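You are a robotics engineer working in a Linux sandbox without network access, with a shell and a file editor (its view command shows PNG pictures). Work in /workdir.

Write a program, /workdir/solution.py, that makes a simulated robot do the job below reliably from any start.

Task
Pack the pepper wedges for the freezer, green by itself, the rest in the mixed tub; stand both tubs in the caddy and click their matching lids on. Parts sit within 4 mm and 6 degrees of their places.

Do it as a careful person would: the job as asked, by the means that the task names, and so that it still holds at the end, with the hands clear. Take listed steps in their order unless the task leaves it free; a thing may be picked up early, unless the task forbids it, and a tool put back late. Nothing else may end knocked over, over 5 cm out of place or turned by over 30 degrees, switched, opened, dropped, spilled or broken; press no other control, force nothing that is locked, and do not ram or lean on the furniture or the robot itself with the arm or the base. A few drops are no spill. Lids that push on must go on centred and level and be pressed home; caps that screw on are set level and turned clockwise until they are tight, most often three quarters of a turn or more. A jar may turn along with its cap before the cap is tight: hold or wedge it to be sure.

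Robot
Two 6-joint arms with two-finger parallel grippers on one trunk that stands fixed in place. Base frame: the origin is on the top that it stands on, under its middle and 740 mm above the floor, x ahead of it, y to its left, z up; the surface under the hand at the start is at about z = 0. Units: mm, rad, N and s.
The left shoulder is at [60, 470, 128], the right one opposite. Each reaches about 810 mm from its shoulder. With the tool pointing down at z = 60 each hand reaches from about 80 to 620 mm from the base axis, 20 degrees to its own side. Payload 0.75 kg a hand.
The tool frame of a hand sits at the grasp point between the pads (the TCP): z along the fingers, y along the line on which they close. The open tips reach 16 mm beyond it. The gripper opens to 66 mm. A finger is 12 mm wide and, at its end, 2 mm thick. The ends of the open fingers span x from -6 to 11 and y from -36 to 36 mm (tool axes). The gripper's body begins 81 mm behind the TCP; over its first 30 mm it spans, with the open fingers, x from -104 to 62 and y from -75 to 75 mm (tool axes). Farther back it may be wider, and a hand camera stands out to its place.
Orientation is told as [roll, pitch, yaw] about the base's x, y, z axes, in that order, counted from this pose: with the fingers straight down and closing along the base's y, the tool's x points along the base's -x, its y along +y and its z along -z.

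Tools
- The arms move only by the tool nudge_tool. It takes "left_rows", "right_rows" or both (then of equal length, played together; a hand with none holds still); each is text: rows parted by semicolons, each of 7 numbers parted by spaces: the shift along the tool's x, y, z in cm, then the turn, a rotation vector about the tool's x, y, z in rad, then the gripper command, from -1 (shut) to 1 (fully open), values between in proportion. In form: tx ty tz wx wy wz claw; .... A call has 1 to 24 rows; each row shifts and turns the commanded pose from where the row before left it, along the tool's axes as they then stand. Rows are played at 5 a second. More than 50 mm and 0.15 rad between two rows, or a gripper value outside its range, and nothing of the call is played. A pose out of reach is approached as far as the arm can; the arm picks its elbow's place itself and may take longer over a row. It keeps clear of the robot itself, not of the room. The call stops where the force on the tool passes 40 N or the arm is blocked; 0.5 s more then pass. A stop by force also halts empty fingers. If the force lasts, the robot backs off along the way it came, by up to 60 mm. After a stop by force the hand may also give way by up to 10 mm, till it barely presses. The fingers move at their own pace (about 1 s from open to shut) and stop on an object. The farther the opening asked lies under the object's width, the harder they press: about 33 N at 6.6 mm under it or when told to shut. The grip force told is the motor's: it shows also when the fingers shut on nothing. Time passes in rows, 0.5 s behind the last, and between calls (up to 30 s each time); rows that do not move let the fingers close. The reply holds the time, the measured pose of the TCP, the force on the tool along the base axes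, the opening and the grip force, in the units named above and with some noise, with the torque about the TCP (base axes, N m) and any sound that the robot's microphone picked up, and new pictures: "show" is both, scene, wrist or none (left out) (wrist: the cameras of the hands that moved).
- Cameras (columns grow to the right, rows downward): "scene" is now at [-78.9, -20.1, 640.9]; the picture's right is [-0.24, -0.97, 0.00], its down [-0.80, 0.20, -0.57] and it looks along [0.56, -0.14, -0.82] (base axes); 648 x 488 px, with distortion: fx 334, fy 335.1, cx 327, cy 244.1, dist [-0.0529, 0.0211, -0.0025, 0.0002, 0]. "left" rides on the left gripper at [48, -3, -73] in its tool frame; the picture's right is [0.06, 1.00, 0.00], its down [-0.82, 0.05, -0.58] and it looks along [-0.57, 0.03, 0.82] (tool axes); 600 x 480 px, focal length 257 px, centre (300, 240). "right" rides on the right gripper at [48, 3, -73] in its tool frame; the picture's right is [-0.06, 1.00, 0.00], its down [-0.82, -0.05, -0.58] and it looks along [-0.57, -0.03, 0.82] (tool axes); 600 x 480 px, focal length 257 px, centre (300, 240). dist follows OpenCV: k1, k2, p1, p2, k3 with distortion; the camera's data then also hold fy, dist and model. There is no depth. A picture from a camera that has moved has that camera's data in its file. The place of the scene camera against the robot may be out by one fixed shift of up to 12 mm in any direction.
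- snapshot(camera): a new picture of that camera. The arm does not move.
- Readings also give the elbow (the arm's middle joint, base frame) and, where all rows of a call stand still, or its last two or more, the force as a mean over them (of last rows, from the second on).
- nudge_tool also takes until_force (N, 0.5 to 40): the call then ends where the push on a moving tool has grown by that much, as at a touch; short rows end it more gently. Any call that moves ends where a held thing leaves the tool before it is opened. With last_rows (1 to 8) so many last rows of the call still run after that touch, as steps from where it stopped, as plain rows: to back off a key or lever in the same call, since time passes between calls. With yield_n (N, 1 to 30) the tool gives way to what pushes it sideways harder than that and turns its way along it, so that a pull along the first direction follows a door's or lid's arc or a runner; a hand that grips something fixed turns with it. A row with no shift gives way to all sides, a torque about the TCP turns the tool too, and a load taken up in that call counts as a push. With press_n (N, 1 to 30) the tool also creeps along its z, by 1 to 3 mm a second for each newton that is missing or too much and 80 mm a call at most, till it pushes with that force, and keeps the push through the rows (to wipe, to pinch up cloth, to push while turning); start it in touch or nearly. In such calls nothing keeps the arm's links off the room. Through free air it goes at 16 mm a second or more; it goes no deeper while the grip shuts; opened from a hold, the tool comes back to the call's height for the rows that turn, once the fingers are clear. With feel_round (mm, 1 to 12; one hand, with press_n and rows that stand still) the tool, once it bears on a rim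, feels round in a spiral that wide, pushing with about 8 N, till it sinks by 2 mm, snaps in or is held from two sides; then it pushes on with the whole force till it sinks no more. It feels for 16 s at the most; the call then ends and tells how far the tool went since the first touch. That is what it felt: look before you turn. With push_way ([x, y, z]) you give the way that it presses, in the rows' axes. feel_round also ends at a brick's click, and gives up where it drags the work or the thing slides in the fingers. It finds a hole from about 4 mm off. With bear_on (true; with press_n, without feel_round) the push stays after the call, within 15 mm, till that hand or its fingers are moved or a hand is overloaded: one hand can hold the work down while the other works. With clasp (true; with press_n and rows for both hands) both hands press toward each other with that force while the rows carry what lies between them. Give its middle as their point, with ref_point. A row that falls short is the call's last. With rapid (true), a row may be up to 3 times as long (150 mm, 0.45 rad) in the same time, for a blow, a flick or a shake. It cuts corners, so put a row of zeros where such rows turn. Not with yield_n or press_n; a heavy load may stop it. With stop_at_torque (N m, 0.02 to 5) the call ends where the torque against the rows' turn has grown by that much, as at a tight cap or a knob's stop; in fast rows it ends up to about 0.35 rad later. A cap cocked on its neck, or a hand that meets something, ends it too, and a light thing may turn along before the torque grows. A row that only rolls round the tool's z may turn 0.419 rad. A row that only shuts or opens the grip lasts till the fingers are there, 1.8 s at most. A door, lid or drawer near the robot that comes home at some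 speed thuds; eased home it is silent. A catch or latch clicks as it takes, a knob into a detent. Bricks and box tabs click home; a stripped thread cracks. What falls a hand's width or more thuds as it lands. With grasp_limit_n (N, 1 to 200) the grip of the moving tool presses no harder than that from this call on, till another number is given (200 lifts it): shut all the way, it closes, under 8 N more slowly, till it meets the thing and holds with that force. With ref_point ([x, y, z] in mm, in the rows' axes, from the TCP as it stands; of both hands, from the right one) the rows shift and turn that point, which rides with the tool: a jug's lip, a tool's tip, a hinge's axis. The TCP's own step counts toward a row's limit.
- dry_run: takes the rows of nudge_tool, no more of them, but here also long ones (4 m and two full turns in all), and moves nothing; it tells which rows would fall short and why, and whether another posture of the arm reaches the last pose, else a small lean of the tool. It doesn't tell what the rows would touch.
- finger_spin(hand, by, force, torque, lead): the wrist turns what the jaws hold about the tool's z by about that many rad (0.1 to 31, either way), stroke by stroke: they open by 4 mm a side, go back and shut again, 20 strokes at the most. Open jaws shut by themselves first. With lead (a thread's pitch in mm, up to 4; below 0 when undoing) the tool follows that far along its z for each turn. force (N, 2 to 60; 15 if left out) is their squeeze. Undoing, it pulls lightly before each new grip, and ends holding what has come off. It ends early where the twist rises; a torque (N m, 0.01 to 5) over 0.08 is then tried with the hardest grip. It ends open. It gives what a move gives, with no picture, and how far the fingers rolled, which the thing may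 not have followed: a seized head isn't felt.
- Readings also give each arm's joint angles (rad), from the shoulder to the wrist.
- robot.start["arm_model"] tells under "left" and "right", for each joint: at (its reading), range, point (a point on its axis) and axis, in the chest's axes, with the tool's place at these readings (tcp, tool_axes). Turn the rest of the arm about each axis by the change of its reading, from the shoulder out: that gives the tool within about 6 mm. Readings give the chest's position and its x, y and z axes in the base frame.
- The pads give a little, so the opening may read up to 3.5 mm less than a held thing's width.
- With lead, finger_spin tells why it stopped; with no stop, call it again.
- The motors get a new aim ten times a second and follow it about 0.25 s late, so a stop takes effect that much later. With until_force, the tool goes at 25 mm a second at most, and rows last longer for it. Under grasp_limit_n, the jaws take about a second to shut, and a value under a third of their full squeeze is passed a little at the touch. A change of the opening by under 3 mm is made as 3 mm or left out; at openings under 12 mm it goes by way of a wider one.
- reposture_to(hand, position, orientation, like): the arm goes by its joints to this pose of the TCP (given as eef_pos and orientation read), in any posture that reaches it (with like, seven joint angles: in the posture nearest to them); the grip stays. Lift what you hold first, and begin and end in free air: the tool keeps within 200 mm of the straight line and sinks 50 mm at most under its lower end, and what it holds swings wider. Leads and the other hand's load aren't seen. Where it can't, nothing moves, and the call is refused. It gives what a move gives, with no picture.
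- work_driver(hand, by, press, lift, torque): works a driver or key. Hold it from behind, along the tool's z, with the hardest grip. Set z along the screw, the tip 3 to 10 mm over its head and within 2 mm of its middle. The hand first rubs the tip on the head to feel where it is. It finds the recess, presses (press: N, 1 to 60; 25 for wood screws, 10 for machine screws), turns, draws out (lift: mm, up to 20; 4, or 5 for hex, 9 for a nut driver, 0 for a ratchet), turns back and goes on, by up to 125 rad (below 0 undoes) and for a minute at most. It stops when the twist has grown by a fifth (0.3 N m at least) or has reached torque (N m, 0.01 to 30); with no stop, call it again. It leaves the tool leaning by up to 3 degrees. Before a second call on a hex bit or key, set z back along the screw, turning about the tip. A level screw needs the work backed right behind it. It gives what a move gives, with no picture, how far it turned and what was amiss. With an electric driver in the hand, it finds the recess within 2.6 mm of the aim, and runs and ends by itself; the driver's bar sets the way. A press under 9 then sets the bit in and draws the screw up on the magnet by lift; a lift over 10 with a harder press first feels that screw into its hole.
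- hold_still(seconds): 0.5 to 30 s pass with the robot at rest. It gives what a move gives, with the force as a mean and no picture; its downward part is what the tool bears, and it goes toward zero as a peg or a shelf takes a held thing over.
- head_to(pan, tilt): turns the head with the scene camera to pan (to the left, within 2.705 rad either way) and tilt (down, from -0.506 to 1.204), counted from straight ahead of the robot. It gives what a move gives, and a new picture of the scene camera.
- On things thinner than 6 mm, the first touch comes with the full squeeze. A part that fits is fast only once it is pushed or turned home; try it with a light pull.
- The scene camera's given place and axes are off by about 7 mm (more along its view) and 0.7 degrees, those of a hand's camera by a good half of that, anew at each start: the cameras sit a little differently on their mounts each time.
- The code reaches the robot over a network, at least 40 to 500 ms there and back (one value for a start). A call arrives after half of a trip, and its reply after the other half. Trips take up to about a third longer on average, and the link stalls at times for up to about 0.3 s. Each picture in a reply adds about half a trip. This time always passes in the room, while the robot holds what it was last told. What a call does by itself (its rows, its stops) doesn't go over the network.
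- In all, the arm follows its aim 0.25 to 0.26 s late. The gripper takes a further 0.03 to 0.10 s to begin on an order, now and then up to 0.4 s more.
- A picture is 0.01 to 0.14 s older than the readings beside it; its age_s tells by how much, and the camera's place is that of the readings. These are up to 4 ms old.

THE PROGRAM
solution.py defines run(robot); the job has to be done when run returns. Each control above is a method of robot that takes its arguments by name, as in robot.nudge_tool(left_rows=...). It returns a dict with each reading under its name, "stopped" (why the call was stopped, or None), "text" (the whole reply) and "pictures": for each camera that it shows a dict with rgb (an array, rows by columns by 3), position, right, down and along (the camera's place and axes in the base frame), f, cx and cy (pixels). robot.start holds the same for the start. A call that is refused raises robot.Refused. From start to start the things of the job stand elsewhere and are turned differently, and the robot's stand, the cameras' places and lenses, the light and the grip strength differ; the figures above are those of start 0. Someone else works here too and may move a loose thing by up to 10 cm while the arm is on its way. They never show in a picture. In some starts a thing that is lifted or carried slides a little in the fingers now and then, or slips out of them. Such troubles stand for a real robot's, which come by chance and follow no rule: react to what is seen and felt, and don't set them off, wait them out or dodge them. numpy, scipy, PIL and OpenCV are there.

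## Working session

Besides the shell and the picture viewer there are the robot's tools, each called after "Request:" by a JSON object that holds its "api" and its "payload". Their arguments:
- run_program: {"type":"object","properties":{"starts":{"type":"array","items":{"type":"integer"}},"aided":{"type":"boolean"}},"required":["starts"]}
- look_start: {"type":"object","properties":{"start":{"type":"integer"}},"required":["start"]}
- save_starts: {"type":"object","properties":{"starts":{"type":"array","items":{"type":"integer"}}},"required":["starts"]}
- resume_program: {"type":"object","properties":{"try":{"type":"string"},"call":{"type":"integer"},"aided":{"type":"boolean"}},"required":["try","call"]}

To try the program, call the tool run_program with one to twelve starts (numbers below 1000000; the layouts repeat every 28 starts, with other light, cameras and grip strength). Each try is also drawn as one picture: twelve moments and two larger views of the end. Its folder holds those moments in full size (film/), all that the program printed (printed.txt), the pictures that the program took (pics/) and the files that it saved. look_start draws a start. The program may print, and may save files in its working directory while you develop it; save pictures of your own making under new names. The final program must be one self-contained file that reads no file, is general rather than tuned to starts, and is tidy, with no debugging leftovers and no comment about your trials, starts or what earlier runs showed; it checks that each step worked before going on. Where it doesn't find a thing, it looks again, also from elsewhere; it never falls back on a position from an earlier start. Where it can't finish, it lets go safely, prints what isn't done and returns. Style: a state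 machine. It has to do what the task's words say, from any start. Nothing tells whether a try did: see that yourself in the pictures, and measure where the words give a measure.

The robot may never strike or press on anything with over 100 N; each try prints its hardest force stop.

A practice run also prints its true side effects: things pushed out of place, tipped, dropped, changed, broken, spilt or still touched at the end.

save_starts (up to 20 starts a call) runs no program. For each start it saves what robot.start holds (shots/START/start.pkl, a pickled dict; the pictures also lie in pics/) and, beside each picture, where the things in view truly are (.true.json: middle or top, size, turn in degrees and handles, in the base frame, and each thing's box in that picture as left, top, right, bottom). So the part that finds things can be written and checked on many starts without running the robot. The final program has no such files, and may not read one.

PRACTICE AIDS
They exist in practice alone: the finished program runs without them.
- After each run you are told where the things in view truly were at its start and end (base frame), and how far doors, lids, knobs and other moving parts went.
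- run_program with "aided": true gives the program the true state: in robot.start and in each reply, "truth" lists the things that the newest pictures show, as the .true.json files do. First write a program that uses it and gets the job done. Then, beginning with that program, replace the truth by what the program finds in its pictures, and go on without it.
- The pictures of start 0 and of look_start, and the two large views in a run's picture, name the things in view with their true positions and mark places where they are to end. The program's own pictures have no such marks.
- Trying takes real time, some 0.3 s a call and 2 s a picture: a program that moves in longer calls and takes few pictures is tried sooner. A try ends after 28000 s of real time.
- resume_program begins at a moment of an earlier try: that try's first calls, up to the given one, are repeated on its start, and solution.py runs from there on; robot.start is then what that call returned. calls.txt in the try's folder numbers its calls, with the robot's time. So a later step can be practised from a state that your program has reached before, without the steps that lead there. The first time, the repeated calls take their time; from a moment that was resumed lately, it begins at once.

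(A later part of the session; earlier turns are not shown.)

Request:
{"api": "run_program", "payload": {"starts": [4009,1025,1031,1039], "aided": true}}

```text
start 4009: the program ran to its end; ended at 29 s after 15 calls; force stops 0; side effects: none; picture: runs/034_start4009/film.png
truly, at the start (base frame, mm): freezer caddy middle [287.0, -168.0, 11.0], turned 36.0 degrees; green pepper tub middle [308.0, -357.0, 27.0], turned -90.0 degrees; mixed pepper tub middle [463.0, -383.0, 27.0], turned -85.0 degrees; green pepper wedge middle [246.0, 48.0, 18.0], turned -56.0 degrees; green pepper wedge middle [297.0, 64.0, 18.0], turned -127.0 degrees; green pepper wedge middle [479.0, -72.0, 8.0], turned -49.0 degrees; red pepper wedge middle [275.0, 153.0, 18.0], turned -154.0 degrees; orange pepper wedge middle [363.0, 33.0, 18.0], turned 95.0 degrees; yellow pepper wedge middle [465.0, 83.0, 18.0], turned 45.0 degrees; tub lid middle [461.0, -542.0, 13.0], turned 139.0 degrees; tub lid middle [259.0, -497.0, 13.0], turned -22.0 degrees; small white chopping board middle [353.0, 67.0, 5.0], turned -98.0 degrees; rice ball middle [303.0, 279.0, 23.0], turned -90.0 degrees; rice ball middle [373.0, 289.0, 23.0], turned -20.0 degrees; oblong plate middle [373.0, 284.0, 6.0], turned -90.0 degrees; leaflet middle [633.0, -169.0, 133.0], turned -89.0 degrees
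truly, at the end (base frame, mm): freezer caddy middle [287.0, -168.0, 11.0], turned 36.0 degrees; green pepper tub middle [308.0, -357.0, 27.0], turned -90.0 degrees; mixed pepper tub middle [463.0, -383.0, 27.0], turned -85.0 degrees; green pepper wedge middle [246.0, 48.0, 18.0], turned -56.0 degrees; green pepper wedge middle [297.0, 64.0, 18.0], turned -127.0 degrees; green pepper wedge middle [479.0, -72.0, 8.0], turned -49.0 degrees; red pepper wedge middle [275.0, 153.0, 18.0], turned -154.0 degrees; orange pepper wedge middle [363.0, 33.0, 18.0], turned 95.0 degrees; yellow pepper wedge middle [465.0, 83.0, 18.0], turned 45.0 degrees; tub lid middle [461.0, -542.0, 13.0], turned 139.0 degrees; tub lid middle [259.0, -497.0, 13.0], turned -22.0 degrees; pepper roaster middle [358.0, 509.0, 16.0], turned -90.0 degrees; rice ball middle [303.0, 279.0, 23.0], turned -90.0 degrees; rice ball middle [373.0, 289.0, 23.0], turned -20.0 degrees; cored green pepper middle [378.0, 726.0, 38.0], turned -78.0 degrees; oblong plate middle [373.0, 284.0, 6.0], turned -90.0 degrees
calls 15 t 28.9 cpu 3 MB 137

start 1025: the program ran to its end; ended at 30 s after 15 calls; force stops 0; side effects: none; picture: runs/034_start1025/film.png
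truly, at the start (base frame, mm): freezer caddy middle [376.0, -156.0, 11.0], turned -89.0 degrees; green pepper tub middle [244.0, -322.0, 27.0], turned 95.0 degrees; mixed pepper tub middle [444.0, -379.0, 27.0], turned -99.0 degrees; green pepper wedge middle [253.0, -75.0, 8.0], turned 31.0 degrees; green pepper wedge middle [231.0, 97.0, 18.0], turned -47.0 degrees; green pepper wedge middle [500.0, -62.0, 8.0], turned 166.0 degrees; red pepper wedge middle [156.0, 104.0, 18.0], turned 33.0 degrees; orange pepper wedge middle [216.0, 17.0, 18.0], turned -73.0 degrees; yellow pepper wedge middle [335.0, 41.0, 18.0], turned -109.0 degrees; tub lid middle [599.0, -528.0, 13.0], turned 9.0 degrees; tub lid middle [249.0, -483.0, 13.0], turned -160.0 degrees; small white chopping board middle [262.0, 84.0, 5.0], turned -93.0 degrees; rice ball middle [303.0, 279.0, 23.0], turned -90.0 degrees; rice ball middle [373.0, 289.0, 23.0], turned -20.0 degrees; oblong plate middle [373.0, 284.0, 6.0], turned -90.0 degrees; rice ball middle [443.0, 279.0, 23.0], turned 50.0 degrees
truly, at the end (base frame, mm): freezer caddy middle [376.0, -156.0, 11.0], turned -89.0 degrees; green pepper tub middle [244.0, -322.0, 27.0], turned 95.0 degrees; mixed pepper tub middle [444.0, -379.0, 27.0], turned -99.0 degrees; green pepper wedge middle [253.0, -75.0, 8.0], turned 31.0 degrees; green pepper wedge middle [231.0, 97.0, 18.0], turned -47.0 degrees; green pepper wedge middle [500.0, -62.0, 8.0], turned 166.0 degrees; red pepper wedge middle [156.0, 104.0, 18.0], turned 33.0 degrees; orange pepper wedge middle [216.0, 17.0, 18.0], turned -73.0 degrees; yellow pepper wedge middle [335.0, 41.0, 18.0], turned -109.0 degrees; tub lid middle [599.0, -528.0, 13.0], turned 9.0 degrees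; tub lid middle [249.0, -483.0, 13.0], turned -160.0 degrees; pepper roaster middle [358.0, 509.0, 16.0], turned -90.0 degrees; rice ball middle [303.0, 279.0, 23.0], turned -90.0 degrees; rice ball middle [373.0, 289.0, 23.0], turned -20.0 degrees; oblong plate middle [373.0, 284.0, 6.0], turned -90.0 degrees; rice ball middle [443.0, 279.0, 23.0], turned 50.0 degrees
calls 15 t 29.6 cpu 3 MB 137

start 1031: the program ran to its end; ended at 30 s after 15 calls; force stops 0; side effects: none; picture: runs/034_start1031/film.png
truly, at the start (base frame, mm): freezer caddy middle [278.0, -132.0, 11.0], turned 146.0 degrees; green pepper tub middle [231.0, -315.0, 27.0], turned -98.0 degrees; mixed pepper tub middle [395.0, -352.0, 27.0], turned 0.0 degrees; green pepper wedge middle [178.0, 110.0, 8.0], turned -10.0 degrees; green pepper wedge middle [268.0, 199.0, 8.0], turned 6.0 degrees; green pepper wedge middle [367.0, 19.0, 12.0], turned -73.0 degrees; red pepper wedge middle [217.0, 174.0, 18.0], turned 161.0 degrees; orange pepper wedge middle [334.0, 121.0, 18.0], turned 140.0 degrees; yellow pepper wedge middle [388.0, 207.0, 8.0], turned 20.0 degrees; tub lid middle [460.0, -471.0, 13.0], turned -178.0 degrees; tub lid middle [223.0, -454.0, 13.0], turned -103.0 degrees; small white chopping board middle [323.0, 104.0, 5.0], turned -90.0 degrees; leaflet middle [576.0, -151.0, 133.0], turned -89.0 degrees; rice ball middle [393.0, 329.0, 23.0], turned 50.0 degrees; rice ball middle [323.0, 339.0, 23.0], turned -20.0 degrees; rice ball middle [253.0, 329.0, 23.0], turned -90.0 degrees
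truly, at the end (base frame, mm): freezer caddy middle [278.0, -132.0, 11.0], turned 146.0 degrees; green pepper tub middle [231.0, -315.0, 27.0], turned -98.0 degrees; mixed pepper tub middle [395.0, -352.0, 27.0], turned 0.0 degrees; green pepper wedge middle [178.0, 110.0, 8.0], turned -10.0 degrees; green pepper wedge middle [268.0, 199.0, 8.0], turned 6.0 degrees; green pepper wedge middle [367.0, 19.0, 12.0], turned -73.0 degrees; red pepper wedge middle [217.0, 174.0, 18.0], turned 161.0 degrees; orange pepper wedge middle [334.0, 121.0, 18.0], turned 140.0 degrees; yellow pepper wedge middle [388.0, 207.0, 8.0], turned 20.0 degrees; tub lid middle [460.0, -471.0, 13.0], turned -178.0 degrees; tub lid middle [223.0, -454.0, 13.0], turned -103.0 degrees; pepper roaster middle [308.0, 559.0, 16.0], turned -90.0 degrees; rice ball middle [323.0, 339.0, 23.0], turned -20.0 degrees; rice ball middle [253.0, 329.0, 23.0], turned -90.0 degrees; oblong plate middle [323.0, 334.0, 6.0], turned -90.0 degrees; rice ball middle [393.0, 329.0, 23.0], turned 50.0 degrees
calls 15 t 30.1 cpu 3 MB 137

start 1039: the program ran to its end; ended at 34 s after 15 calls; force stops 0; side effects: none; picture: runs/034_start1039/film.png
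truly, at the start (base frame, mm): freezer caddy middle [308.0, -172.0, 11.0], turned -84.0 degrees; green pepper tub middle [238.0, -369.0, 27.0], turned -1.0 degrees; mixed pepper tub middle [396.0, -365.0, 27.0], turned -91.0 degrees; green pepper wedge middle [189.0, -81.0, 8.0], turned 141.0 degrees; green pepper wedge middle [286.0, 115.0, 23.0], turned 104.0 degrees; green pepper wedge middle [378.0, -13.0, 13.0], turned -110.0 degrees; red pepper wedge middle [213.0, 109.0, 18.0], turned -126.0 degrees; orange pepper wedge middle [294.0, 40.0, 18.0], turned 20.0 degrees; yellow pepper wedge middle [327.0, 83.0, 18.0], turned -178.0 degrees; tub lid middle [499.0, -520.0, 13.0], turned -28.0 degrees; tub lid middle [279.0, -507.0, 13.0], turned 161.0 degrees; small white chopping board middle [280.0, 76.0, 5.0], turned -96.0 degrees; leaflet middle [570.0, -132.0, 133.0], turned -90.0 degrees; rice ball middle [393.0, 279.0, 23.0], turned 50.0 degrees; rice ball middle [323.0, 289.0, 23.0], turned -20.0 degrees; rice ball middle [253.0, 279.0, 23.0], turned -90.0 degrees
truly, at the end (base frame, mm): freezer caddy middle [308.0, -172.0, 11.0], turned -84.0 degrees; green pepper tub middle [238.0, -369.0, 27.0], turned -1.0 degrees; mixed pepper tub middle [396.0, -365.0, 27.0], turned -91.0 degrees; green pepper wedge middle [189.0, -81.0, 8.0], turned 141.0 degrees; green pepper wedge middle [286.0, 115.0, 23.0], turned 104.0 degrees; green pepper wedge middle [378.0, -13.0, 13.0], turned -110.0 degrees; red pepper wedge middle [213.0, 109.0, 18.0], turned -126.0 degrees; orange pepper wedge middle [294.0, 40.0, 18.0], turned 20.0 degrees; yellow pepper wedge middle [327.0, 83.0, 18.0], turned -178.0 degrees; tub lid middle [499.0, -520.0, 13.0], turned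 -28.0 degrees; tub lid middle [279.0, -507.0, 13.0], turned 161.0 degrees; pepper roaster middle [308.0, 509.0, 16.0], turned -90.0 degrees; rice ball middle [323.0, 289.0, 23.0], turned -20.0 degrees; rice ball middle [253.0, 279.0, 23.0], turned -90.0 degrees; oblong plate middle [323.0, 284.0, 6.0], turned -90.0 degrees; rice ball middle [393.0, 279.0, 23.0], turned 50.0 degrees
calls 15 t 33.5 cpu 3 MB 138
```

```bash
cd /workdir && for s in 4009 1025 1031 1039; do echo == $s; head -12 runs/034_start$s/trace.txt | cut -c1-220; head -3 runs/034_start$s/calls.txt; done; cat src/10_view.py
```

```text
== 4009
[0] t=0 survey right 
     bend left [1.127, 0.955, 0.0, 0.162, 0.0, 2.082, 1.124] -> [1.127, 0.176, 0.0, 1.421, 0.002, 1.585, 1.122] [232.5 105.8 205.6]
     2 to [280. 490. 260.] 2 miss [-3.8 -0.6 -3.1] 1.2 lean 0 tw -0.1 F [-6.9, -1.9, -8.9]
     bend right [0.449, -0.134, 0.0, 1.688, 0.0, 1.599, 0.447] -> [0.449, -0.134, 0.0, 1.688, 0.0, 1.599, 0.447] [ 345.4 -332.5  238.8]
     3 to [ 280. -490.  260.] 2 miss [-0.6 -0.2 -4.4] 0.2 lean 0 tw 0.1 F [10.1, -1.3, 4.4]
     wedges [('g', 457, -69, 22), ('m', 452, 81, 13), ('m', 350, 32, 13), ('g', 283, 61, 13), ('m', 258, 152, 16), ('g', 233, 48, 13)] leaflets [array([508.8, 481. ]), array([ 523.6, -170.1])]
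[4] t=9 measure right 
     bend right [-0.093, -0.45, 0.0, 1.916, 0.002, 1.681, -0.096] -> [-0.093, -0.45, 0.0, 1.916, 0.002, 1.681, -0.096] [ 279.2 -490.   255.5]
     5 to [338.7  65.1 135. ] 2 miss [-0.3  3.3  2.6] 0.7 lean 0 tw -0.0 F [-10.4, 17.1, -6.0]
     level tilt [4.4 2.5 0. ] rise -1.9 trust 9 merit 0.74
     sight board True [347.4  65.3   0. ] [-5.6 -1.7] merit 0.74 
     bend left [0.969, 0.471, 0.0, 1.204, -0.01, 1.463, -0.002] -> [0.969, 0.471, 0.0, 1.204, -0.01, 1.463, -0.002] [338.4  68.4 135.7]
1 2.4 s reposture_to
2 5.4 s nudge_tool
3 7.5 s nudge_tool
== 1025
[0] t=0 survey right 
     bend left [1.127, 0.883, 0.0, 0.22, 0.002, 2.053, 1.124] -> [1.129, 0.175, 0.0, 1.424, 0.002, 1.581, 1.126] [232.3 105.4 205.3]
     2 to [280. 490. 260.] 2 miss [-1.4  2.5 -0.6] 1.1 lean 0 tw -0.1 F [-9.0, -2.0, -8.6]
     bend right [0.637, -0.157, 0.0, 1.396, -0.002, 1.909, 0.635] -> [0.637, -0.157, 0.0, 1.396, -0.002, 1.909, 0.635] [ 296.5 -295.3  331.3]
     3 to [ 280. -490.  260.] 2 miss [-0.9  0.7 -2.4] 0.6 lean 0 tw 0.1 F [9.8, -0.1, 7.8]
     wedges [('g', 507, -76, 16), ('m', 354, 28, 23), ('g', 261, -87, 14), ('g', 248, 89, 18), ('m', 233, 8, 19), ('m', 169, 95, 15)] leaflets [array([ 552.7, -185.4]), array([559.4, 474. ])]
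[4] t=9 measure right 
     bend right [-0.096, -0.452, 0.0, 1.911, 0.005, 1.688, -0.098] -> [-0.096, -0.452, 0.0, 1.911, 0.005, 1.688, -0.098] [ 278.7 -490.4  257.7]
     5 to [278.4  73.2 135. ] 2 miss [-2.1  1.   0.4] 0.5 lean 0 tw -0.0 F [-8.3, 16.5, -4.5]
     level tilt [-2.9  0.7  0. ] rise 1.8 trust 10 merit 0.73
     sight board True [265.3  81.1   0. ] [ 3.3 -2.9] merit 0.73 
     bend left [1.073, 0.344, 0.0, 1.412, -0.007, 1.391, 0.003] -> [1.073, 0.344, 0.0, 1.412, -0.007, 1.391, 0.003] [276.3  74.2 137.2]
1 2.3 s reposture_to
2 5.4 s nudge_tool
3 7.7 s nudge_tool
== 1031
[0] t=0 survey right 
     bend left [0.988, 0.857, 0.0, 0.265, 0.0, 2.033, 0.986] -> [0.986, 0.176, 0.0, 1.421, -0.002, 1.585, 0.984] [282.7 134.  205.2]
     2 to [280. 490. 260.] 2 miss [-2.7  2.1 -1.9] 1.2 lean 0 tw -0.1 F [-6.8, -3.1, -10.3]
     bend right [0.859, 0.044, 0.0, 1.236, 0.002, 1.874, 0.859] -> [0.859, 0.044, 0.0, 1.236, 0.002, 1.874, 0.859] [ 293.3 -199.2  312.1]
     3 to [ 280. -490.  260.] 2 miss [-0.7  0.7 -0.1] 0.3 lean 0 tw 0.1 F [7.7, 0.9, 4.7]
     wedges [('g', 369, 18, 1), ('m', 385, 202, 5), ('m', 338, 120, 3), ('g', 264, 196, 4), ('m', 218, 174, 0), ('g', 175, 109, 3)] leaflets [array([ 481.8, -156.5]), array([493. , 532.2])]
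[4] t=10 measure right 
     bend right [-0.086, -0.456, 0.0, 1.906, -0.003, 1.689, -0.087] -> [-0.086, -0.456, 0.0, 1.906, -0.003, 1.689, -0.087] [ 279.2 -489.4  259.7]
     5 to [326.  100.7 135. ] 2 miss [0.7 1.5 0.5] 0.4 lean 0 tw -0.0 F [-10.3, 15.2, -5.8]
     level tilt [ 1.3 -0.3  0. ] rise 0.7 trust 11 merit 0.74
     sight board True [321.8 106.2   0. ] [-1.2  2.2] merit 0.74 
     bend left [0.946, 0.353, 0.0, 1.4, -0.007, 1.391, 0.0] -> [0.946, 0.353, 0.0, 1.4, -0.007, 1.391, 0.0] [326.7 102.2 136.2]
1 2.3 s reposture_to
2 5.4 s nudge_tool
3 8.2 s nudge_tool
== 1039
[0] t=0 survey right 
     bend left [0.986, 0.834, 0.0, 0.314, 0.0, 2.007, 0.986] -> [0.986, 0.176, 0.0, 1.422, 0.002, 1.581, 0.983] [282.5 133.5 204.9]
     2 to [280. 490. 260.] 2 miss [-1.3  1.4  2.5] 1.3 lean 0 tw -0.1 F [-6.6, -2.7, -9.5]
     bend right [0.152, -0.185, 0.0, 1.41, 0.003, 1.923, 0.148] -> [0.152, -0.185, 0.0, 1.41, 0.003, 1.923, 0.148] [ 340.8 -426.4  335.6]
     3 to [ 280. -490.  260.] 2 miss [-1.2 -0.2 -2.2] 0.3 lean 0 tw 0.1 F [8.7, 0.7, 6.5]
     wedges [('g', 379, -9, 4), ('m', 327, 87, 4), ('m', 293, 44, 4), ('g', 292, 121, 8), ('g', 185, -75, 7), ('m', 215, 111, 3)] leaflets [array([ 464.2, -130.7]), array([478.5, 483.3])]
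[4] t=10 measure right 
     bend right [-0.091, -0.454, 0.0, 1.913, -0.002, 1.684, -0.093] -> [-0.091, -0.454, 0.0, 1.913, -0.002, 1.684, -0.093] [ 279.  -490.3  257. ]
     5 to [279.7  79.3 135. ] 2 miss [-4.5  2.  -1.1] 0.9 lean 0 tw -0.0 F [-8.1, 14.3, -3.4]
     level tilt [0.9 0.6 0. ] rise -1.7 trust 11 merit 0.73
     sight board True [277.7  73.4   0. ] [-2.3 -2.6] merit 0.73 
     bend left [1.068, 0.323, 0.0, 1.45, -0.009, 1.375, 0.0] -> [1.068, 0.323, 0.0, 1.45, -0.009, 1.375, 0.0] [275.2  81.3 132.2]
1 2.4 s reposture_to
2 5.7 s nudge_tool
3 7.9 s nudge_tool
# ----------------------------------------------------------------------------- geometry

UP = np.array([0.0, 0.0, 1.0])


def vec(*parts):
    return np.hstack(parts).astype(float)


def unit(v):
    return v / np.maximum(norm(v, axis=-1, keepdims=True), 1e-9)


def turn(rotvec):
    return cv2.Rodrigues(np.asarray(rotvec, float))[0]


def turn_of(matrix):
    return Rotation.from_matrix(matrix).as_rotvec()


def about_z(angle):
    return turn([0, 0, angle])


def heading(angle):
    return np.array([np.cos(angle), np.sin(angle), 0.0])


def bearing(v):
    return np.arctan2(v[1], v[0])


def wrap(angle, period=2 * np.pi):
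    return (angle + period / 2) % period - period / 2


def apart(a, b):
    """Level distance between places."""
    return norm(np.asarray(a)[..., :2] - np.asarray(b)[..., :2], axis=-1)


def swing(a, b):
    """The shortest rotation that takes direction a to direction b."""
    axis = np.cross(unit(a), unit(b))
    return turn(unit(axis) * np.arctan2(norm(axis), unit(a) @ unit(b)))


class Pose:
    """A place p and axes R (as columns)."""

    def __init__(self, p, R=None):
        self.p = np.array(p, float)
        self.R = np.eye(3) if R is None else np.array(R, float)

    def __mul__(self, other):
        return Pose(self.p + self.R @ other.p, self.R @ other.R)

    def inv(self):
        return Pose(-self.R.T @ self.p, self.R.T)

    def of(self, points):
        return np.asarray(points, float) @ self.R.T + self.p

    def shifted(self, by):
        return Pose(self.p + by, self.R)

    def spun(self, angle):
        """Turned about its own z."""
        return Pose(self.p, self.R @ about_z(angle))

    def upright(self, height):
        """Set upright about the point at this height on its z."""
        return Pose(self.of(height * UP) - height * UP, about_z(self.yaw))

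    @property
    def yaw(self):
        return bearing(self.R[:, 0])

    @property
    def lean(self):
        return np.arccos(np.clip(abs(self.R[2, 2]), 0, 1))


def standing(xy, z=0.0, yaw=0.0):
    return Pose([xy[0], xy[1], z], about_z(yaw))


# ----------------------------------------------------------------------------- pictures

LIGHT, WARM, TINT = 0, 1, 2
WOOD_WARMTH = 0.65
WOOD_SAMPLES = np.array([[x, y, 0.0] for x in range(100, 450, 12) for y in range(-600, 350, 12)])


class View:
    """A picture with its camera. Its channels are the logarithms of brightness, of warmth (wood
    against white things) and of tint (red against green), so that shadows do not change a colour.
    The light's and the camera's colour cast are taken out, going by the wooden top."""

    def __init__(self, picture, camera=None, wood=None):
        axes = np.array([picture["right"], picture["down"], picture["along"]], float).T
        self.camera = camera or Pose(picture["position"], turn(turn_of(axes)))
        self.focal = vec(picture["f"], picture.get("fy", picture["f"]))
        self.centre = vec(picture["cx"], picture["cy"]) - 0.5
        self.dist = np.array(picture.get("dist", np.zeros(5)), float)
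        self.rgb = cv2.GaussianBlur(np.asarray(picture["rgb"], np.float32), (0, 0), 0.7)
        r, g, b = np.moveaxis(np.log(self.rgb + 6), -1, 0)
        self.channels = np.dstack([(r + g + b) / 3, r - b, r - 1.7 * g + 0.7 * b])
        self.clear = np.ones(self.rgb.shape[:2], np.float32)
        self.read = self.tool = None                # of a hand's camera: the hand's pose as read, and corrected
        self.slack = 20, 20, 4, 0.01, 0.01, 0.1     # how far a thing that stands level may seem out of place
        self.wood = self.wood_colour(wood)
        self.channels[..., 1:] -= self.wood - [WOOD_WARMTH, 0]

    def wood_colour(self, known):
        """The warmth and tint of the bare top: near those known for this camera, or else of its warmest large part."""
        pixels = self.project(WOOD_SAMPLES)
        top = self.sample(self.channels, pixels)[self.shows(pixels)]
        top = top[(top[:, LIGHT] > 4) & (np.abs(top[:, TINT]) < 0.2), 1:]
        if known is None:
            known = vec(np.percentile(top[:, 0], 80) if len(top) > 100 else WOOD_WARMTH, 0)
        wood = top[np.abs(top[:, 0] - known[0]) < 0.24]
        return np.median(wood, 0) if len(wood) > 40 else known

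    def project(self, points):
        c = (np.asarray(points, float) - self.camera.p) @ self.camera.R
        x, y = np.moveaxis(np.clip(c[..., :2] / np.maximum(c[..., 2:], 1.0), -2.2, 2.2), -1, 0)
        k1, k2, p1, p2, k3 = self.dist
        r2 = np.minimum(x * x + y * y, 2.5)
        gain = 1 + r2 * (k1 + r2 * (k2 + r2 * k3))
        u = x * gain + 2 * p1 * x * y + p2 * (r2 + 2 * x * x)
        v = y * gain + 2 * p2 * x * y + p1 * (r2 + 2 * y * y)
        return np.stack([u, v], -1) * self.focal + self.centre

    def rays(self, pixels):
        flat = (np.asarray(pixels, float).reshape(-1, 1, 2) - self.centre) / self.focal
        xy = cv2.undistortPoints(flat, np.eye(3), self.dist)[:, 0]
        return (np.c_[xy, np.ones(len(xy))] @ self.camera.R.T).reshape(np.shape(pixels)[:-1] + (3,))

    def onto(self, pixels, z):
        """Where the pixels' rays meet the level plane at height z."""
        rays = self.rays(pixels)
        return self.camera.p + rays * (z - self.camera.p[2]) / np.minimum(rays[..., 2:], -1e-3)

    @staticmethod
    def sample(image, pixels):
        grid = np.asarray(pixels, np.float32).reshape(-1, np.shape(pixels)[-2], 2)
        got = cv2.remap(image, grid, None, cv2.INTER_LINEAR, borderMode=cv2.BORDER_REPLICATE)
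        return got.reshape(np.shape(pixels)[:-1] + image.shape[2:])

    def cover(self, points, margin=0):
        """A mask of the pixels within the outline of the points."""
        mask = np.zeros(self.clear.shape, np.uint8)
        hull = cv2.convexHull(np.round(self.project(points) * 4).astype(np.int32))
        cv2.fillConvexPoly(mask, hull, 1, shift=2)
        return cv2.dilate(mask, np.ones((2 * margin + 1,) * 2, np.uint8)) > 0

    def hide(self, points, margin=0):
        self.clear[self.cover(points, margin)] = 0

    def shows(self, pixels):
        """Which pixels lie in the picture and are not hidden."""
        size = np.array(self.clear.shape[::-1])
        inside = ((pixels > 1) & (pixels < size - 2)).all(-1)
        return inside & (self.sample(self.clear, pixels) > 0.99)


# ----------------------------------------------------------------------------- fitting outlines

def marks(at, along, out, channel, contrast, stripe=False):
    """Rows that tell where a thing shows an edge: its point, direction and outward side, and by
    about how much a channel rises outward. A stripe stands out from at - out to at + out."""
    rows = np.zeros((len(at), 12))
    rows[:, :3], rows[:, 3:6], rows[:, 6:9] = at, along, out
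    rows[:, 9:] = channel, contrast, stripe
    return rows


def circle(count):
    angle = (np.arange(count) + 0.5) * 2 * np.pi / count
    radial = np.c_[np.cos(angle), np.sin(angle), np.zeros(count)]
    return radial, np.cross(UP, radial)


def responses(view, pose, rows, reach):
    """How well each mark matches the picture at each half-pixel shift across it."""
    at, out = pose.of(rows[:, :3]), rows[:, 6:9] @ pose.R.T
    pixels = view.project(at)
    along = unit(view.project(at + 0.5 * rows[:, 3:6] @ pose.R.T) - pixels)
    across = np.c_[along[:, 1], -along[:, 0]]
    width = ((view.project(at + out) - pixels) * across).sum(1)
    across *= np.where(width < 0, -1, 1)[:, None]
    shifts = np.arange(-reach, reach + 0.01, 0.5)
    index = np.arange(len(rows)), slice(None), rows[:, 9].astype(int)

    def level(offset):
        line = pixels[:, None] + (shifts + offset[:, None])[..., None] * across[:, None]
        return sum(view.sample(view.channels, line + k * along[:, None])[index] for k in (-1.5, 0, 1.5)) / 3

    stripe = rows[:, 11] > 0
    edge = np.where(stripe, np.maximum(np.abs(width), 1.0), 0)
    rise = level(edge + 1.1) - level(edge - 1.1)
    if stripe.any():
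        fall = level(-edge - 1.1) - level(-edge + 1.1)
        both = -(rise + fall) / 2 / rows[:, 10:11]
        weaker = np.minimum(-rise / rows[:, 10:11], -fall / rows[:, 10:11])
        match = np.where(stripe[:, None], (both + weaker) / 2, rise / rows[:, 10:11])
    else:
        match = rise / rows[:, 10:11]
    room = (edge + 3)[:, None] * across
    shown = view.shows(pixels - room) & view.shows(pixels + room)
    return pixels, across, shifts, match, shown


def find_edges(view, pose, rows, reach):
    """The picture's nearest good edge for each mark: its pixel, its normal and a weight."""
    pixels, across, shifts, match, shown = responses(view, pose, rows, reach)
    peak = np.zeros_like(match, bool)
    peak[:, 1:-1] = (match[:, 1:-1] >= match[:, :-2]) & (match[:, 1:-1] > match[:, 2:])
    merit = np.where(peak, np.tanh(0.7 * match) * (1 - 0.4 * (shifts / reach) ** 2), -1)
    best = np.clip(merit.argmax(1), 1, len(shifts) - 2)
    i = np.arange(len(rows))
    a, b, c = match[i, best - 1], match[i, best], match[i, best + 1]
    shift = shifts[best] + 0.5 * np.clip((c - a) / np.maximum(4 * b - 2 * a - 2 * c, 1e-6), -0.5, 0.5)
    weight = np.where(shown & peak[i, best] & (b > 0.3), np.minimum(b, 1), 0)
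    return pixels + shift[:, None] * across, across, weight, shown


class Fit:
    """A thing's pose as found in a picture, the share of its marks in view, the share of those that
    matched, and the standard errors of its place and of its turn."""

    def __init__(self, pose, shown, matched, errors):
        self.pose, self.shown, self.matched, self.errors = pose, shown, matched, errors

    @property
    def merit(self):
        return self.matched * np.sqrt(self.shown)


def fit_outline(view, shape, guess, slack, reaches=(8, 6, 4, 3, 2, 2)):
    """Moves a shape from the guess till its marks lie on the picture's edges. slack holds how far the
    guess may be out along x, y, z (mm) and about them (rad). shape(eye) gives the marks seen from eye."""
    state, slack = np.zeros(6), np.maximum(np.array(slack, float), 1e-5)

    def posed(s):
        return Pose(guess.p + s[:3], turn(s[3:]) @ guess.R)

    steps = np.diag([0.1, 0.1, 0.1, 1e-3, 1e-3, 1e-3])
    for reach in reaches:
        rows = shape(posed(state).inv().of(view.camera.p))
        if reach > 5 and (rows[:, 9] != LIGHT).sum() > len(rows) / 6:
            rows = rows[rows[:, 9] != LIGHT]        # from afar, shading misleads
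        edges, across, weight, shown = find_edges(view, posed(state), rows, reach)

        def misses(s):
            return ((view.project(posed(s).of(rows[:, :3])) - edges) * across).sum(1)

        miss = misses(state)
        slope = np.array([(misses(state + step) - miss) / step.max() for step in steps]).T
        change = np.zeros(6)
        for scale in (0.5, 0.35, 0.25, 0.25):
            trust = weight / (1 + ((miss + slope @ change) / (scale * reach)) ** 2) ** 2
            normal = slope.T @ (slope * trust[:, None]) + np.diag(slack ** -2.0)
            change = -np.linalg.solve(normal, slope.T @ (trust * miss) + state / slack ** 2)
        state = state + change
    matched = (weight * (np.abs(miss + slope @ change) < 1.0)).sum() / max(shown.sum(), 1)
    return Fit(posed(state), shown.mean(), matched, np.sqrt(np.diag(np.linalg.inv(normal))))
```

```bash
cd /workdir && cat src/00_head.py src/30_things.py
```

```text
"""Packs pepper wedges into two tubs by colour, stands the tubs in their caddy and clicks the lids on."""
import copy
import itertools

import cv2
import numpy as np
from numpy.linalg import norm
from scipy.optimize import least_squares
from scipy.spatial.transform import Rotation


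# ----------------------------------------------------------------------------- searching pictures

GREEN, MIXED = COLOURS = "green", "mixed"
TABLE = np.array([[10.0, -660.0], [700.0, 440.0]])      # the part of the top that is searched


def vividness(channels):
    """How far a colour is from those of wood and of white things."""
    return np.hypot(np.maximum(channels[..., WARM] - 0.85, 0), channels[..., TINT])


def gaudiness(channels):
    """Like vividness, but keener where the red is bright, as glare washes yellow and orange out."""
    glare = np.clip((channels @ [1, 0.47, 0.2] - 4.9) / 0.46, 0, 1)
    return np.maximum(vividness(channels), glare * (2 * np.abs(channels[..., TINT]) + channels[..., WARM] - WOOD_WARMTH))


def greenness(channels):
    return -channels[..., TINT] - 0.7 * channels[..., WARM]


def widened(mask):
    return cv2.dilate(mask.astype(np.uint8), np.ones((3, 3))) > 0


def without_vivid(view):
    """The view with lids and wedges hidden, whose strong edges would mislead."""
    view = copy.copy(view)
    view.clear = np.where(widened(vividness(view.channels) > 0.45), 0, view.clear)
    return view


class Plan:
    """A picture laid out on a level plane, to be searched with patterns."""

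    def __init__(self, view, z, bounds=TABLE, step=3.0):
        self.step = step
        x, y = np.meshgrid(*[np.arange(low, high, step) for low, high in np.transpose(bounds)], indexing="ij")
        self.points = np.dstack([x, y, np.full_like(x, z)])
        pixels = view.project(self.points)
        self.channels = view.sample(view.channels, pixels)
        ahead = (self.points - view.camera.p) @ view.camera.R[:, 2] > 20
        self.known = view.shows(pixels) & ahead & (view.sample(view.rgb, pixels).max(-1) > 24)

    def best_places(self, feature, pattern, radius, yaws=(0,), count=3):
        """The poses at which a pattern, given as weights over x and y, answers most to a feature."""
        offsets = np.arange(-(radius // self.step), radius // self.step + 1) * self.step
        x, y = np.meshgrid(offsets, offsets, indexing="ij")
        feature = np.where(self.known, feature, 0).astype(np.float32)
        answers = []
        for yaw in yaws:
            weights = pattern(x * np.cos(yaw) + y * np.sin(yaw), y * np.cos(yaw) - x * np.sin(yaw)).astype(np.float32)
            answers.append(cv2.filter2D(feature, -1, weights / np.abs(weights).sum(), borderType=cv2.BORDER_CONSTANT))
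        score, which, places = np.max(answers, 0), np.argmax(answers, 0), []
        for _ in range(count):
            cell = np.unravel_index(score.argmax(), score.shape)
            if score[cell] > 0:
                places.append(standing(self.points[cell], 0, yaws[which[cell]]))
            score[apart(self.points, self.points[cell]) < 0.6 * radius] = 0
        return places

    @property
    def whiteness(self):
        warmth = self.channels[..., WARM]
        return np.where((warmth > -0.15) & (vividness(self.channels) < 0.5), np.clip((0.45 - warmth) / 0.2, -1, 1), -0.5)


def best_fit(view, shape, guesses, least, slack, confirms=lambda view, pose: True):
    """The best of the fits that begin at the guesses, if it is good enough."""
    reaches = (5, 4, 3, 2, 2) if view.tool is None else (14, 10, 8, 6, 4, 3, 2, 2)
    fits = [(fit_outline(view, shape, guess, slack, reaches), guess) for guess in guesses]
    fits = [fit for fit, guess in fits if fit.merit > least and norm(fit.pose.R[:, 2] - guess.R[:, 2]) < 0.15 + 2 * slack[4]]
    return max((fit for fit in fits if confirms(view, fit.pose)), key=lambda fit: fit.merit, default=None)


# ----------------------------------------------------------------------------- board, caddy, tubs, lids, leaflets

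WELL_OFFSET, WELL_FLOOR, RING_INSIDE, RING_OUTSIDE, RING_HEIGHT = 57.0, 4.0, 47.3, 50.7, 22.0
TUB_FOOT, TUB_RIM, TUB_HEIGHT, BAND_HEIGHT = 42.5, 49.0, 54.0, 42.5
LID_RADIUS, LID_SKIRT, LID_HEIGHT, HANDLE_LENGTH, HANDLE_WIDTH = 53.0, 10.0, 26.0, 44.0, 13.0
LID_SEAT = 48.0         # from a tub's bottom to that of its lid, clicked on
LEAFLET_WIDTH, LEAFLET_HEIGHT, LEAFLET_SLOPE = 420.0, 265.0, 0.51
FARTHEST_SHIFT = 220.0  # how far from its last place a thing is looked for
ANY_TILT = 20, 20, 20, 0.3, 0.3, 0.1


class Thing:
    """A thing that is found by its outline. Each kind has shape(eye) for its marks, guesses(view, z) for
    where it might be, and the least merit of a true fit. Its drums (x, radius, top, hollow) enclose what
    stands up from it, and middle is the height at which its outline pins it down best."""
    name, least, drums, middle = "", 0.5, (), 0.0

    def __init__(self):
        self.pose, self.z = None, 0.0       # where it was last seen, and the height at which it stands
        self.base, self.riders = None, []   # what it has been put in or on, and what has been put on it
        self.askew = False                  # whether it may lie at any height and tilt, as after a fall

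    def exposed(self, view):
        return view

    def confirms(self, view, pose):
        return True

    def refit(self, view, least, slack):
        """Its fit within a finger's width of where it was last seen."""
        guesses = [self.pose.shifted(shift) for shift in np.vstack([0 * UP, 6 * circle(6)[0], 13 * circle(12)[0]])]
        return best_fit(self.exposed(view), self.shape, guesses, least, slack)

    def find(self, view):
        """Its fit wherever it may have got to."""
        view, heights = self.exposed(view), (0, RING_HEIGHT, TUB_HEIGHT) if self.askew else [self.z]
        guesses = [guess.shifted(z * UP) for z in heights for guess in self.guesses(view, z)]
        if self.pose:
            guesses = [self.pose] + [guess for guess in guesses if apart(guess.p, self.pose.p) < FARTHEST_SHIFT]
        return best_fit(view, self.shape, guesses, self.least, ANY_TILT if self.askew else view.slack, self.confirms)

    def note(self, view, fit):
        """Takes its place from a fit, trusting its known height more than the fit's."""
        place = view.onto(view.project(fit.pose.of(self.middle * UP)), self.z + self.middle)
        self.move_to(fit.pose if self.askew else standing(place, self.z, fit.pose.yaw))

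    def move_to(self, pose):
        """Its riders go along. Each kind looks the same after half a turn, so the nearer way round is taken."""
        if self.pose:
            pose = pose.spun(np.pi * (pose.R[:, 0] @ self.pose.R[:, 0] < 0))
            for rider in self.riders:
                rider.move_to(standing((pose * self.pose.inv()).of(rider.pose.p), rider.pose.p[2], rider.pose.yaw))
        self.pose = pose

    def put(self, pose, base=None):
        """Notes that it now stands at a pose, on its base if it has got there."""
        if self.base:
            self.base.riders.remove(self)
        if base:
            base.riders.append(self)
        self.pose, self.z, self.base, self.askew = pose, pose.p[2], base, False

    def lose(self, pose):
        """Notes that it is only known to be somewhere near a pose."""
        self.put(standing(pose.p))
        self.askew = True

    @property
    def hull(self):
        """Points round it, in its own axes."""
        return np.vstack([circle(16)[0] * radius + [x, 0, z] for x, radius, top, _ in self.drums for z in (0, top)])


class Slab(Thing):
    """A white plate with rounded corners."""
    size, corner, height = (0.0, 0.0), 0.0, 0.0

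    def __init__(self):
        super().__init__()
        points, normals = [], []
        bends = np.array([heading(angle) for angle in np.linspace(0, np.pi / 2, int(self.corner / 3))[1:-1]])
        for quarter in range(4):
            (a, b), spin = np.roll(self.size, quarter) / 2 - self.corner, about_z(quarter * np.pi / 2).T
            side = [[a + self.corner, y, 0] for y in np.linspace(-b, b, int(b / 2.2))]
            points += [side @ spin, (vec(a, b, 0) + self.corner * bends) @ spin]
            normals += [np.tile(spin[0], (len(side), 1)), bends @ spin]
        self.points, self.normals = np.vstack(points), np.vstack(normals)

    def shape(self, eye):
        averted = ((eye - self.points) * self.normals).sum(1) < 0
        return marks(self.points + self.height * averted[:, None] * UP, np.cross(UP, self.normals), self.normals, WARM, 0.2)

    def guesses(self, view, z):
        def pattern(x, y):
            out = np.maximum(np.abs(x) - self.size[0] / 2, np.abs(y) - self.size[1] / 2)
            return np.where(out < 0, np.where(out > -15, 1, 0.15), -1.0 * (out < 15))

        plan = Plan(view, z + 6, step=5)
        return plan.best_places(plan.whiteness, pattern, 160, np.arange(0, np.pi, 0.1), 4)

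    def exposed(self, view):
        """The view less what lies on the slab."""
        view = without_vivid(view)
        for rider in self.riders:
            view.hide(rider.pose.of(rider.hull))
        return view

    def holds(self, points, margin=0.0):
        return (np.abs(self.pose.inv().of(points)[..., :2]) < np.divide(self.size, 2) + margin).all(-1)


class Board(Slab):
    name, size, corner, height = "board", (240.0, 160.0), 12.0, 10.0


class Caddy(Slab):
    name, size, corner, height, least = "caddy", (226.0, 112.0), 29.0, WELL_FLOOR, 0.3
    drums = [(x, RING_OUTSIDE + 1, RING_HEIGHT, RING_INSIDE) for x in (-WELL_OFFSET, WELL_OFFSET)]

    def shape(self, eye):
        plate, (radial, tangent) = super().shape(eye), circle(48)
        past_rings = eye + (plate[:, :3] - eye) * (1 - RING_HEIGHT / eye[2])
        rows = [plate[apart(np.abs(past_rings), [WELL_OFFSET, 0]) > RING_OUTSIDE + 3]]
        for side in (-1, 1):
            top = vec(side * WELL_OFFSET, 0, RING_HEIGHT)
            far = (unit(eye - top - RING_INSIDE * radial) * radial).sum(1) < -0.3
            rows += [marks(top + RING_OUTSIDE * radial, tangent, radial, LIGHT, -0.12),
                     marks(top + RING_INSIDE * radial, tangent, radial, LIGHT, 0.12),
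                     marks(top + RING_INSIDE * radial + (WELL_FLOOR - RING_HEIGHT) * UP, tangent, radial, LIGHT, -0.1)[far]]
        return np.vstack(rows)

    @property
    def wells(self):
        return self.pose.of([[x, 0, WELL_FLOOR] for x in (-WELL_OFFSET, WELL_OFFSET)])

    def well(self, colour):
        """The floor of the well for a tub: the one that is still free, or else the left one for the green tub."""
        if self.riders:
            return max(self.wells, key=lambda well: apart(well, self.riders[0].pose.p))
        return (max if colour == GREEN else min)(self.wells, key=lambda well: well[1] + 0.2 * well[0])


def tub_radius(z):
    return TUB_FOOT + (TUB_RIM - TUB_FOOT) * z / TUB_HEIGHT


class Tub(Thing):
    """A clear tub. Off the bare wood it shows only by its coloured band."""
    least, drums, middle = 0.33, [(0, TUB_RIM + 1, TUB_HEIGHT, 0)], BAND_HEIGHT

    def __init__(self, colour):
        super().__init__()
        self.name, self.colour, self.tint = f"{colour} tub", colour, -0.05 if colour == GREEN else 0.07

    def exposed(self, view):
        return without_vivid(view)

    def shape(self, eye):
        radial, tangent = circle(72)
        rise = radial * (TUB_RIM - TUB_FOOT) / TUB_HEIGHT + UP
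        middle = radial * tub_radius(BAND_HEIGHT) + BAND_HEIGHT * UP
        facing = (unit(eye - middle) * unit(np.cross(tangent, rise))).sum(1)
        if norm(eye - BAND_HEIGHT * UP) < 110:      # from so near, the band has two edges
            return np.vstack([marks(middle + side * rise, tangent, side * rise, TINT, -self.tint)[np.abs(facing) > 0.1]
                              for side in (-3.5, 3.5)])
        band = marks(middle, tangent, 3.5 * rise, TINT, self.tint, True)
        return band if self.z or self.askew else np.vstack([
            band[np.abs(facing) > 0.06],
            marks(radial * TUB_RIM + TUB_HEIGHT * UP, tangent, radial, WARM, 0.06)[facing < -0.1],
            marks(radial * TUB_FOOT, tangent, radial, WARM, 0.06)[facing > 0.1],
            marks(radial * 40 + 2 * UP, tangent, radial, WARM, 0.06)[facing < -0.15]])

    def confirms(self, view, pose):
        """Whether the band has this tub's colour. Rim and foot are the same on both tubs."""
        rows = self.shape(pose.inv().of(view.camera.p))
        *_, match, shown = responses(view, pose, rows[rows[:, 9] == TINT], 0)
        return np.tanh(match[shown]).sum() > 0.12 * shown.sum()

    def guesses(self, view, z):
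        def pattern(x, y):
            off = (np.hypot(x, y) - tub_radius(BAND_HEIGHT)) / 4
            return (1 - off ** 2) * np.exp(-off ** 2 / 2)

        plan = Plan(view, z + BAND_HEIGHT)
        plan.known &= ~widened(vividness(plan.channels) > 0.7)
        tint = plan.channels[..., TINT] - np.median(plan.channels[..., TINT][plan.known])
        return plan.best_places(np.clip(tint * np.sign(self.tint), -0.15, 0.15), pattern, 63, count=4)

    def contents(self, view):
        """The places, on a 3 mm grid, where its floor is covered with pepper."""
        plan = Plan(view, self.pose.p[2] + 10, self.pose.p[:2] + [[-40], [40]])
        return plan.points[plan.known & (vividness(plan.channels) > 0.6) & (apart(plan.points, self.pose.p) < TUB_FOOT - 2)]


class Lid(Thing):
    drums, middle = [(0, LID_RADIUS + 1, LID_SKIRT, 0), (0, HANDLE_LENGTH / 2, LID_HEIGHT, 0)], LID_SKIRT / 2

    def __init__(self, colour):
        super().__init__()
        self.name, self.colour = f"{colour} tub's lid", colour
        self.moved = False      # whether it has been put down in a better place
        self.clicked = False    # whether it has been heard to click on

    def shape(self, eye):
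        radial, tangent = circle(72)
        averted = ((eye - radial * LID_RADIUS) * radial).sum(1) < 0
        channel, contrast = (TINT, 0.3) if self.colour == GREEN else (WARM, -0.3)
        return marks(radial * LID_RADIUS + LID_SKIRT * averted[:, None] * UP, tangent, radial, channel, contrast)

    def coloured(self, channels):
        return (gaudiness(channels) > 0.4) & ((greenness(channels) > 0.1) == (self.colour == GREEN))

    def guesses(self, view, z):
        def pattern(x, y):
            return np.where(np.hypot(x, y) < LID_RADIUS, 1, -1.0 * (np.hypot(x, y) < LID_RADIUS + 15))

        plan = Plan(view, z + LID_SKIRT * 0.7)
        return plan.best_places(self.coloured(plan.channels), pattern, 70, count=2)

    def fills_place(self, view):
        """Whether its colour shows all over where its top should be."""
        pixels = view.project(self.pose.of(38 * circle(24)[0] + LID_SKIRT * UP))
        return (self.coloured(view.sample(view.channels, pixels)) | ~view.shows(pixels)).mean() > 0.7

    def align(self, view):
        """Turns its pose till x runs along the handle, going by the shading along the handle's edges."""
        along = np.linspace(-0.42, 0.42, 12)[:, None] * [HANDLE_LENGTH, 0, 0]
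        poses, scores = [self.pose.spun(yaw) for yaw in np.radians(np.arange(0, 180, 3))], []
        for pose in poses:
            near = np.sign(pose.inv().of(view.camera.p)[1])
            rows = np.vstack([marks(along + [0, side * HANDLE_WIDTH / 2, z], [1, 0, 0], [0, side, 0], LIGHT, 0.1)
                              for side, z in ((-1, LID_HEIGHT), (1, LID_HEIGHT), (near, LID_SKIRT))])
            match = np.tanh(responses(view, pose, rows, 3)[3] / 2).reshape(3, len(along), -1)
            scores.append(np.abs(match.mean(1)).max(1).sum())
        self.pose = poses[np.argmax(np.convolve(np.tile(scores, 3), [1, 2, 3, 2, 1], "same")[len(poses):-len(poses)])]


LEAFLET_RISE = vec(LEAFLET_SLOPE, 0, 1)
LEAFLET_FACE = np.array([LEAFLET_RISE * z * LEAFLET_HEIGHT + [0, y * LEAFLET_WIDTH, 0]
                         for z in np.linspace(0.04, 1, 10) for y in np.linspace(-0.5, 0.5, 15)])


def leaflet_shape(eye):
    """A leaflet's origin is the middle of its foot, and it leans back along its x."""
    across = np.linspace(-0.48, 0.48, 40)[:, None] * [0, LEAFLET_WIDTH, 0]
    rows = [marks(across, [0, 1, 0], [-1, 0, 0], WARM, 0.15),
            marks(across[::2] + LEAFLET_HEIGHT * LEAFLET_RISE, [0, 1, 0], LEAFLET_RISE, LIGHT, -0.15)]
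    for side in (-1, 1):
        edge = np.linspace(100, 255, 14)[:, None] * LEAFLET_RISE + [0, side * LEAFLET_WIDTH / 2, 0]
        rows.append(marks(edge, LEAFLET_RISE, [0, side, 0], LIGHT, -0.15))
    return np.vstack(rows)


def find_leaflets(view):
    def pattern(x, y):
        beside = np.abs(y) - LEAFLET_WIDTH / 2
        return np.where((x > 0) & (beside < 0), 1.0 * (x < 25), -1.0 * ((np.abs(x) < 25) & (beside < 25)))

    plan, found = Plan(view, 0, [[330, -700], [720, 900]], 5), []
    for guess in plan.best_places(plan.whiteness, pattern, 240, np.arange(-0.6, 0.61, 0.05), 5):
        fit = best_fit(view, leaflet_shape, [guess * Pose([0, y, 0]) for y in range(-60, 61, 20)], 0.45, view.slack)
        if fit and all(apart(fit.pose.p, other.p) > 300 for other in found):
            found.append(fit.pose)
    return found
```

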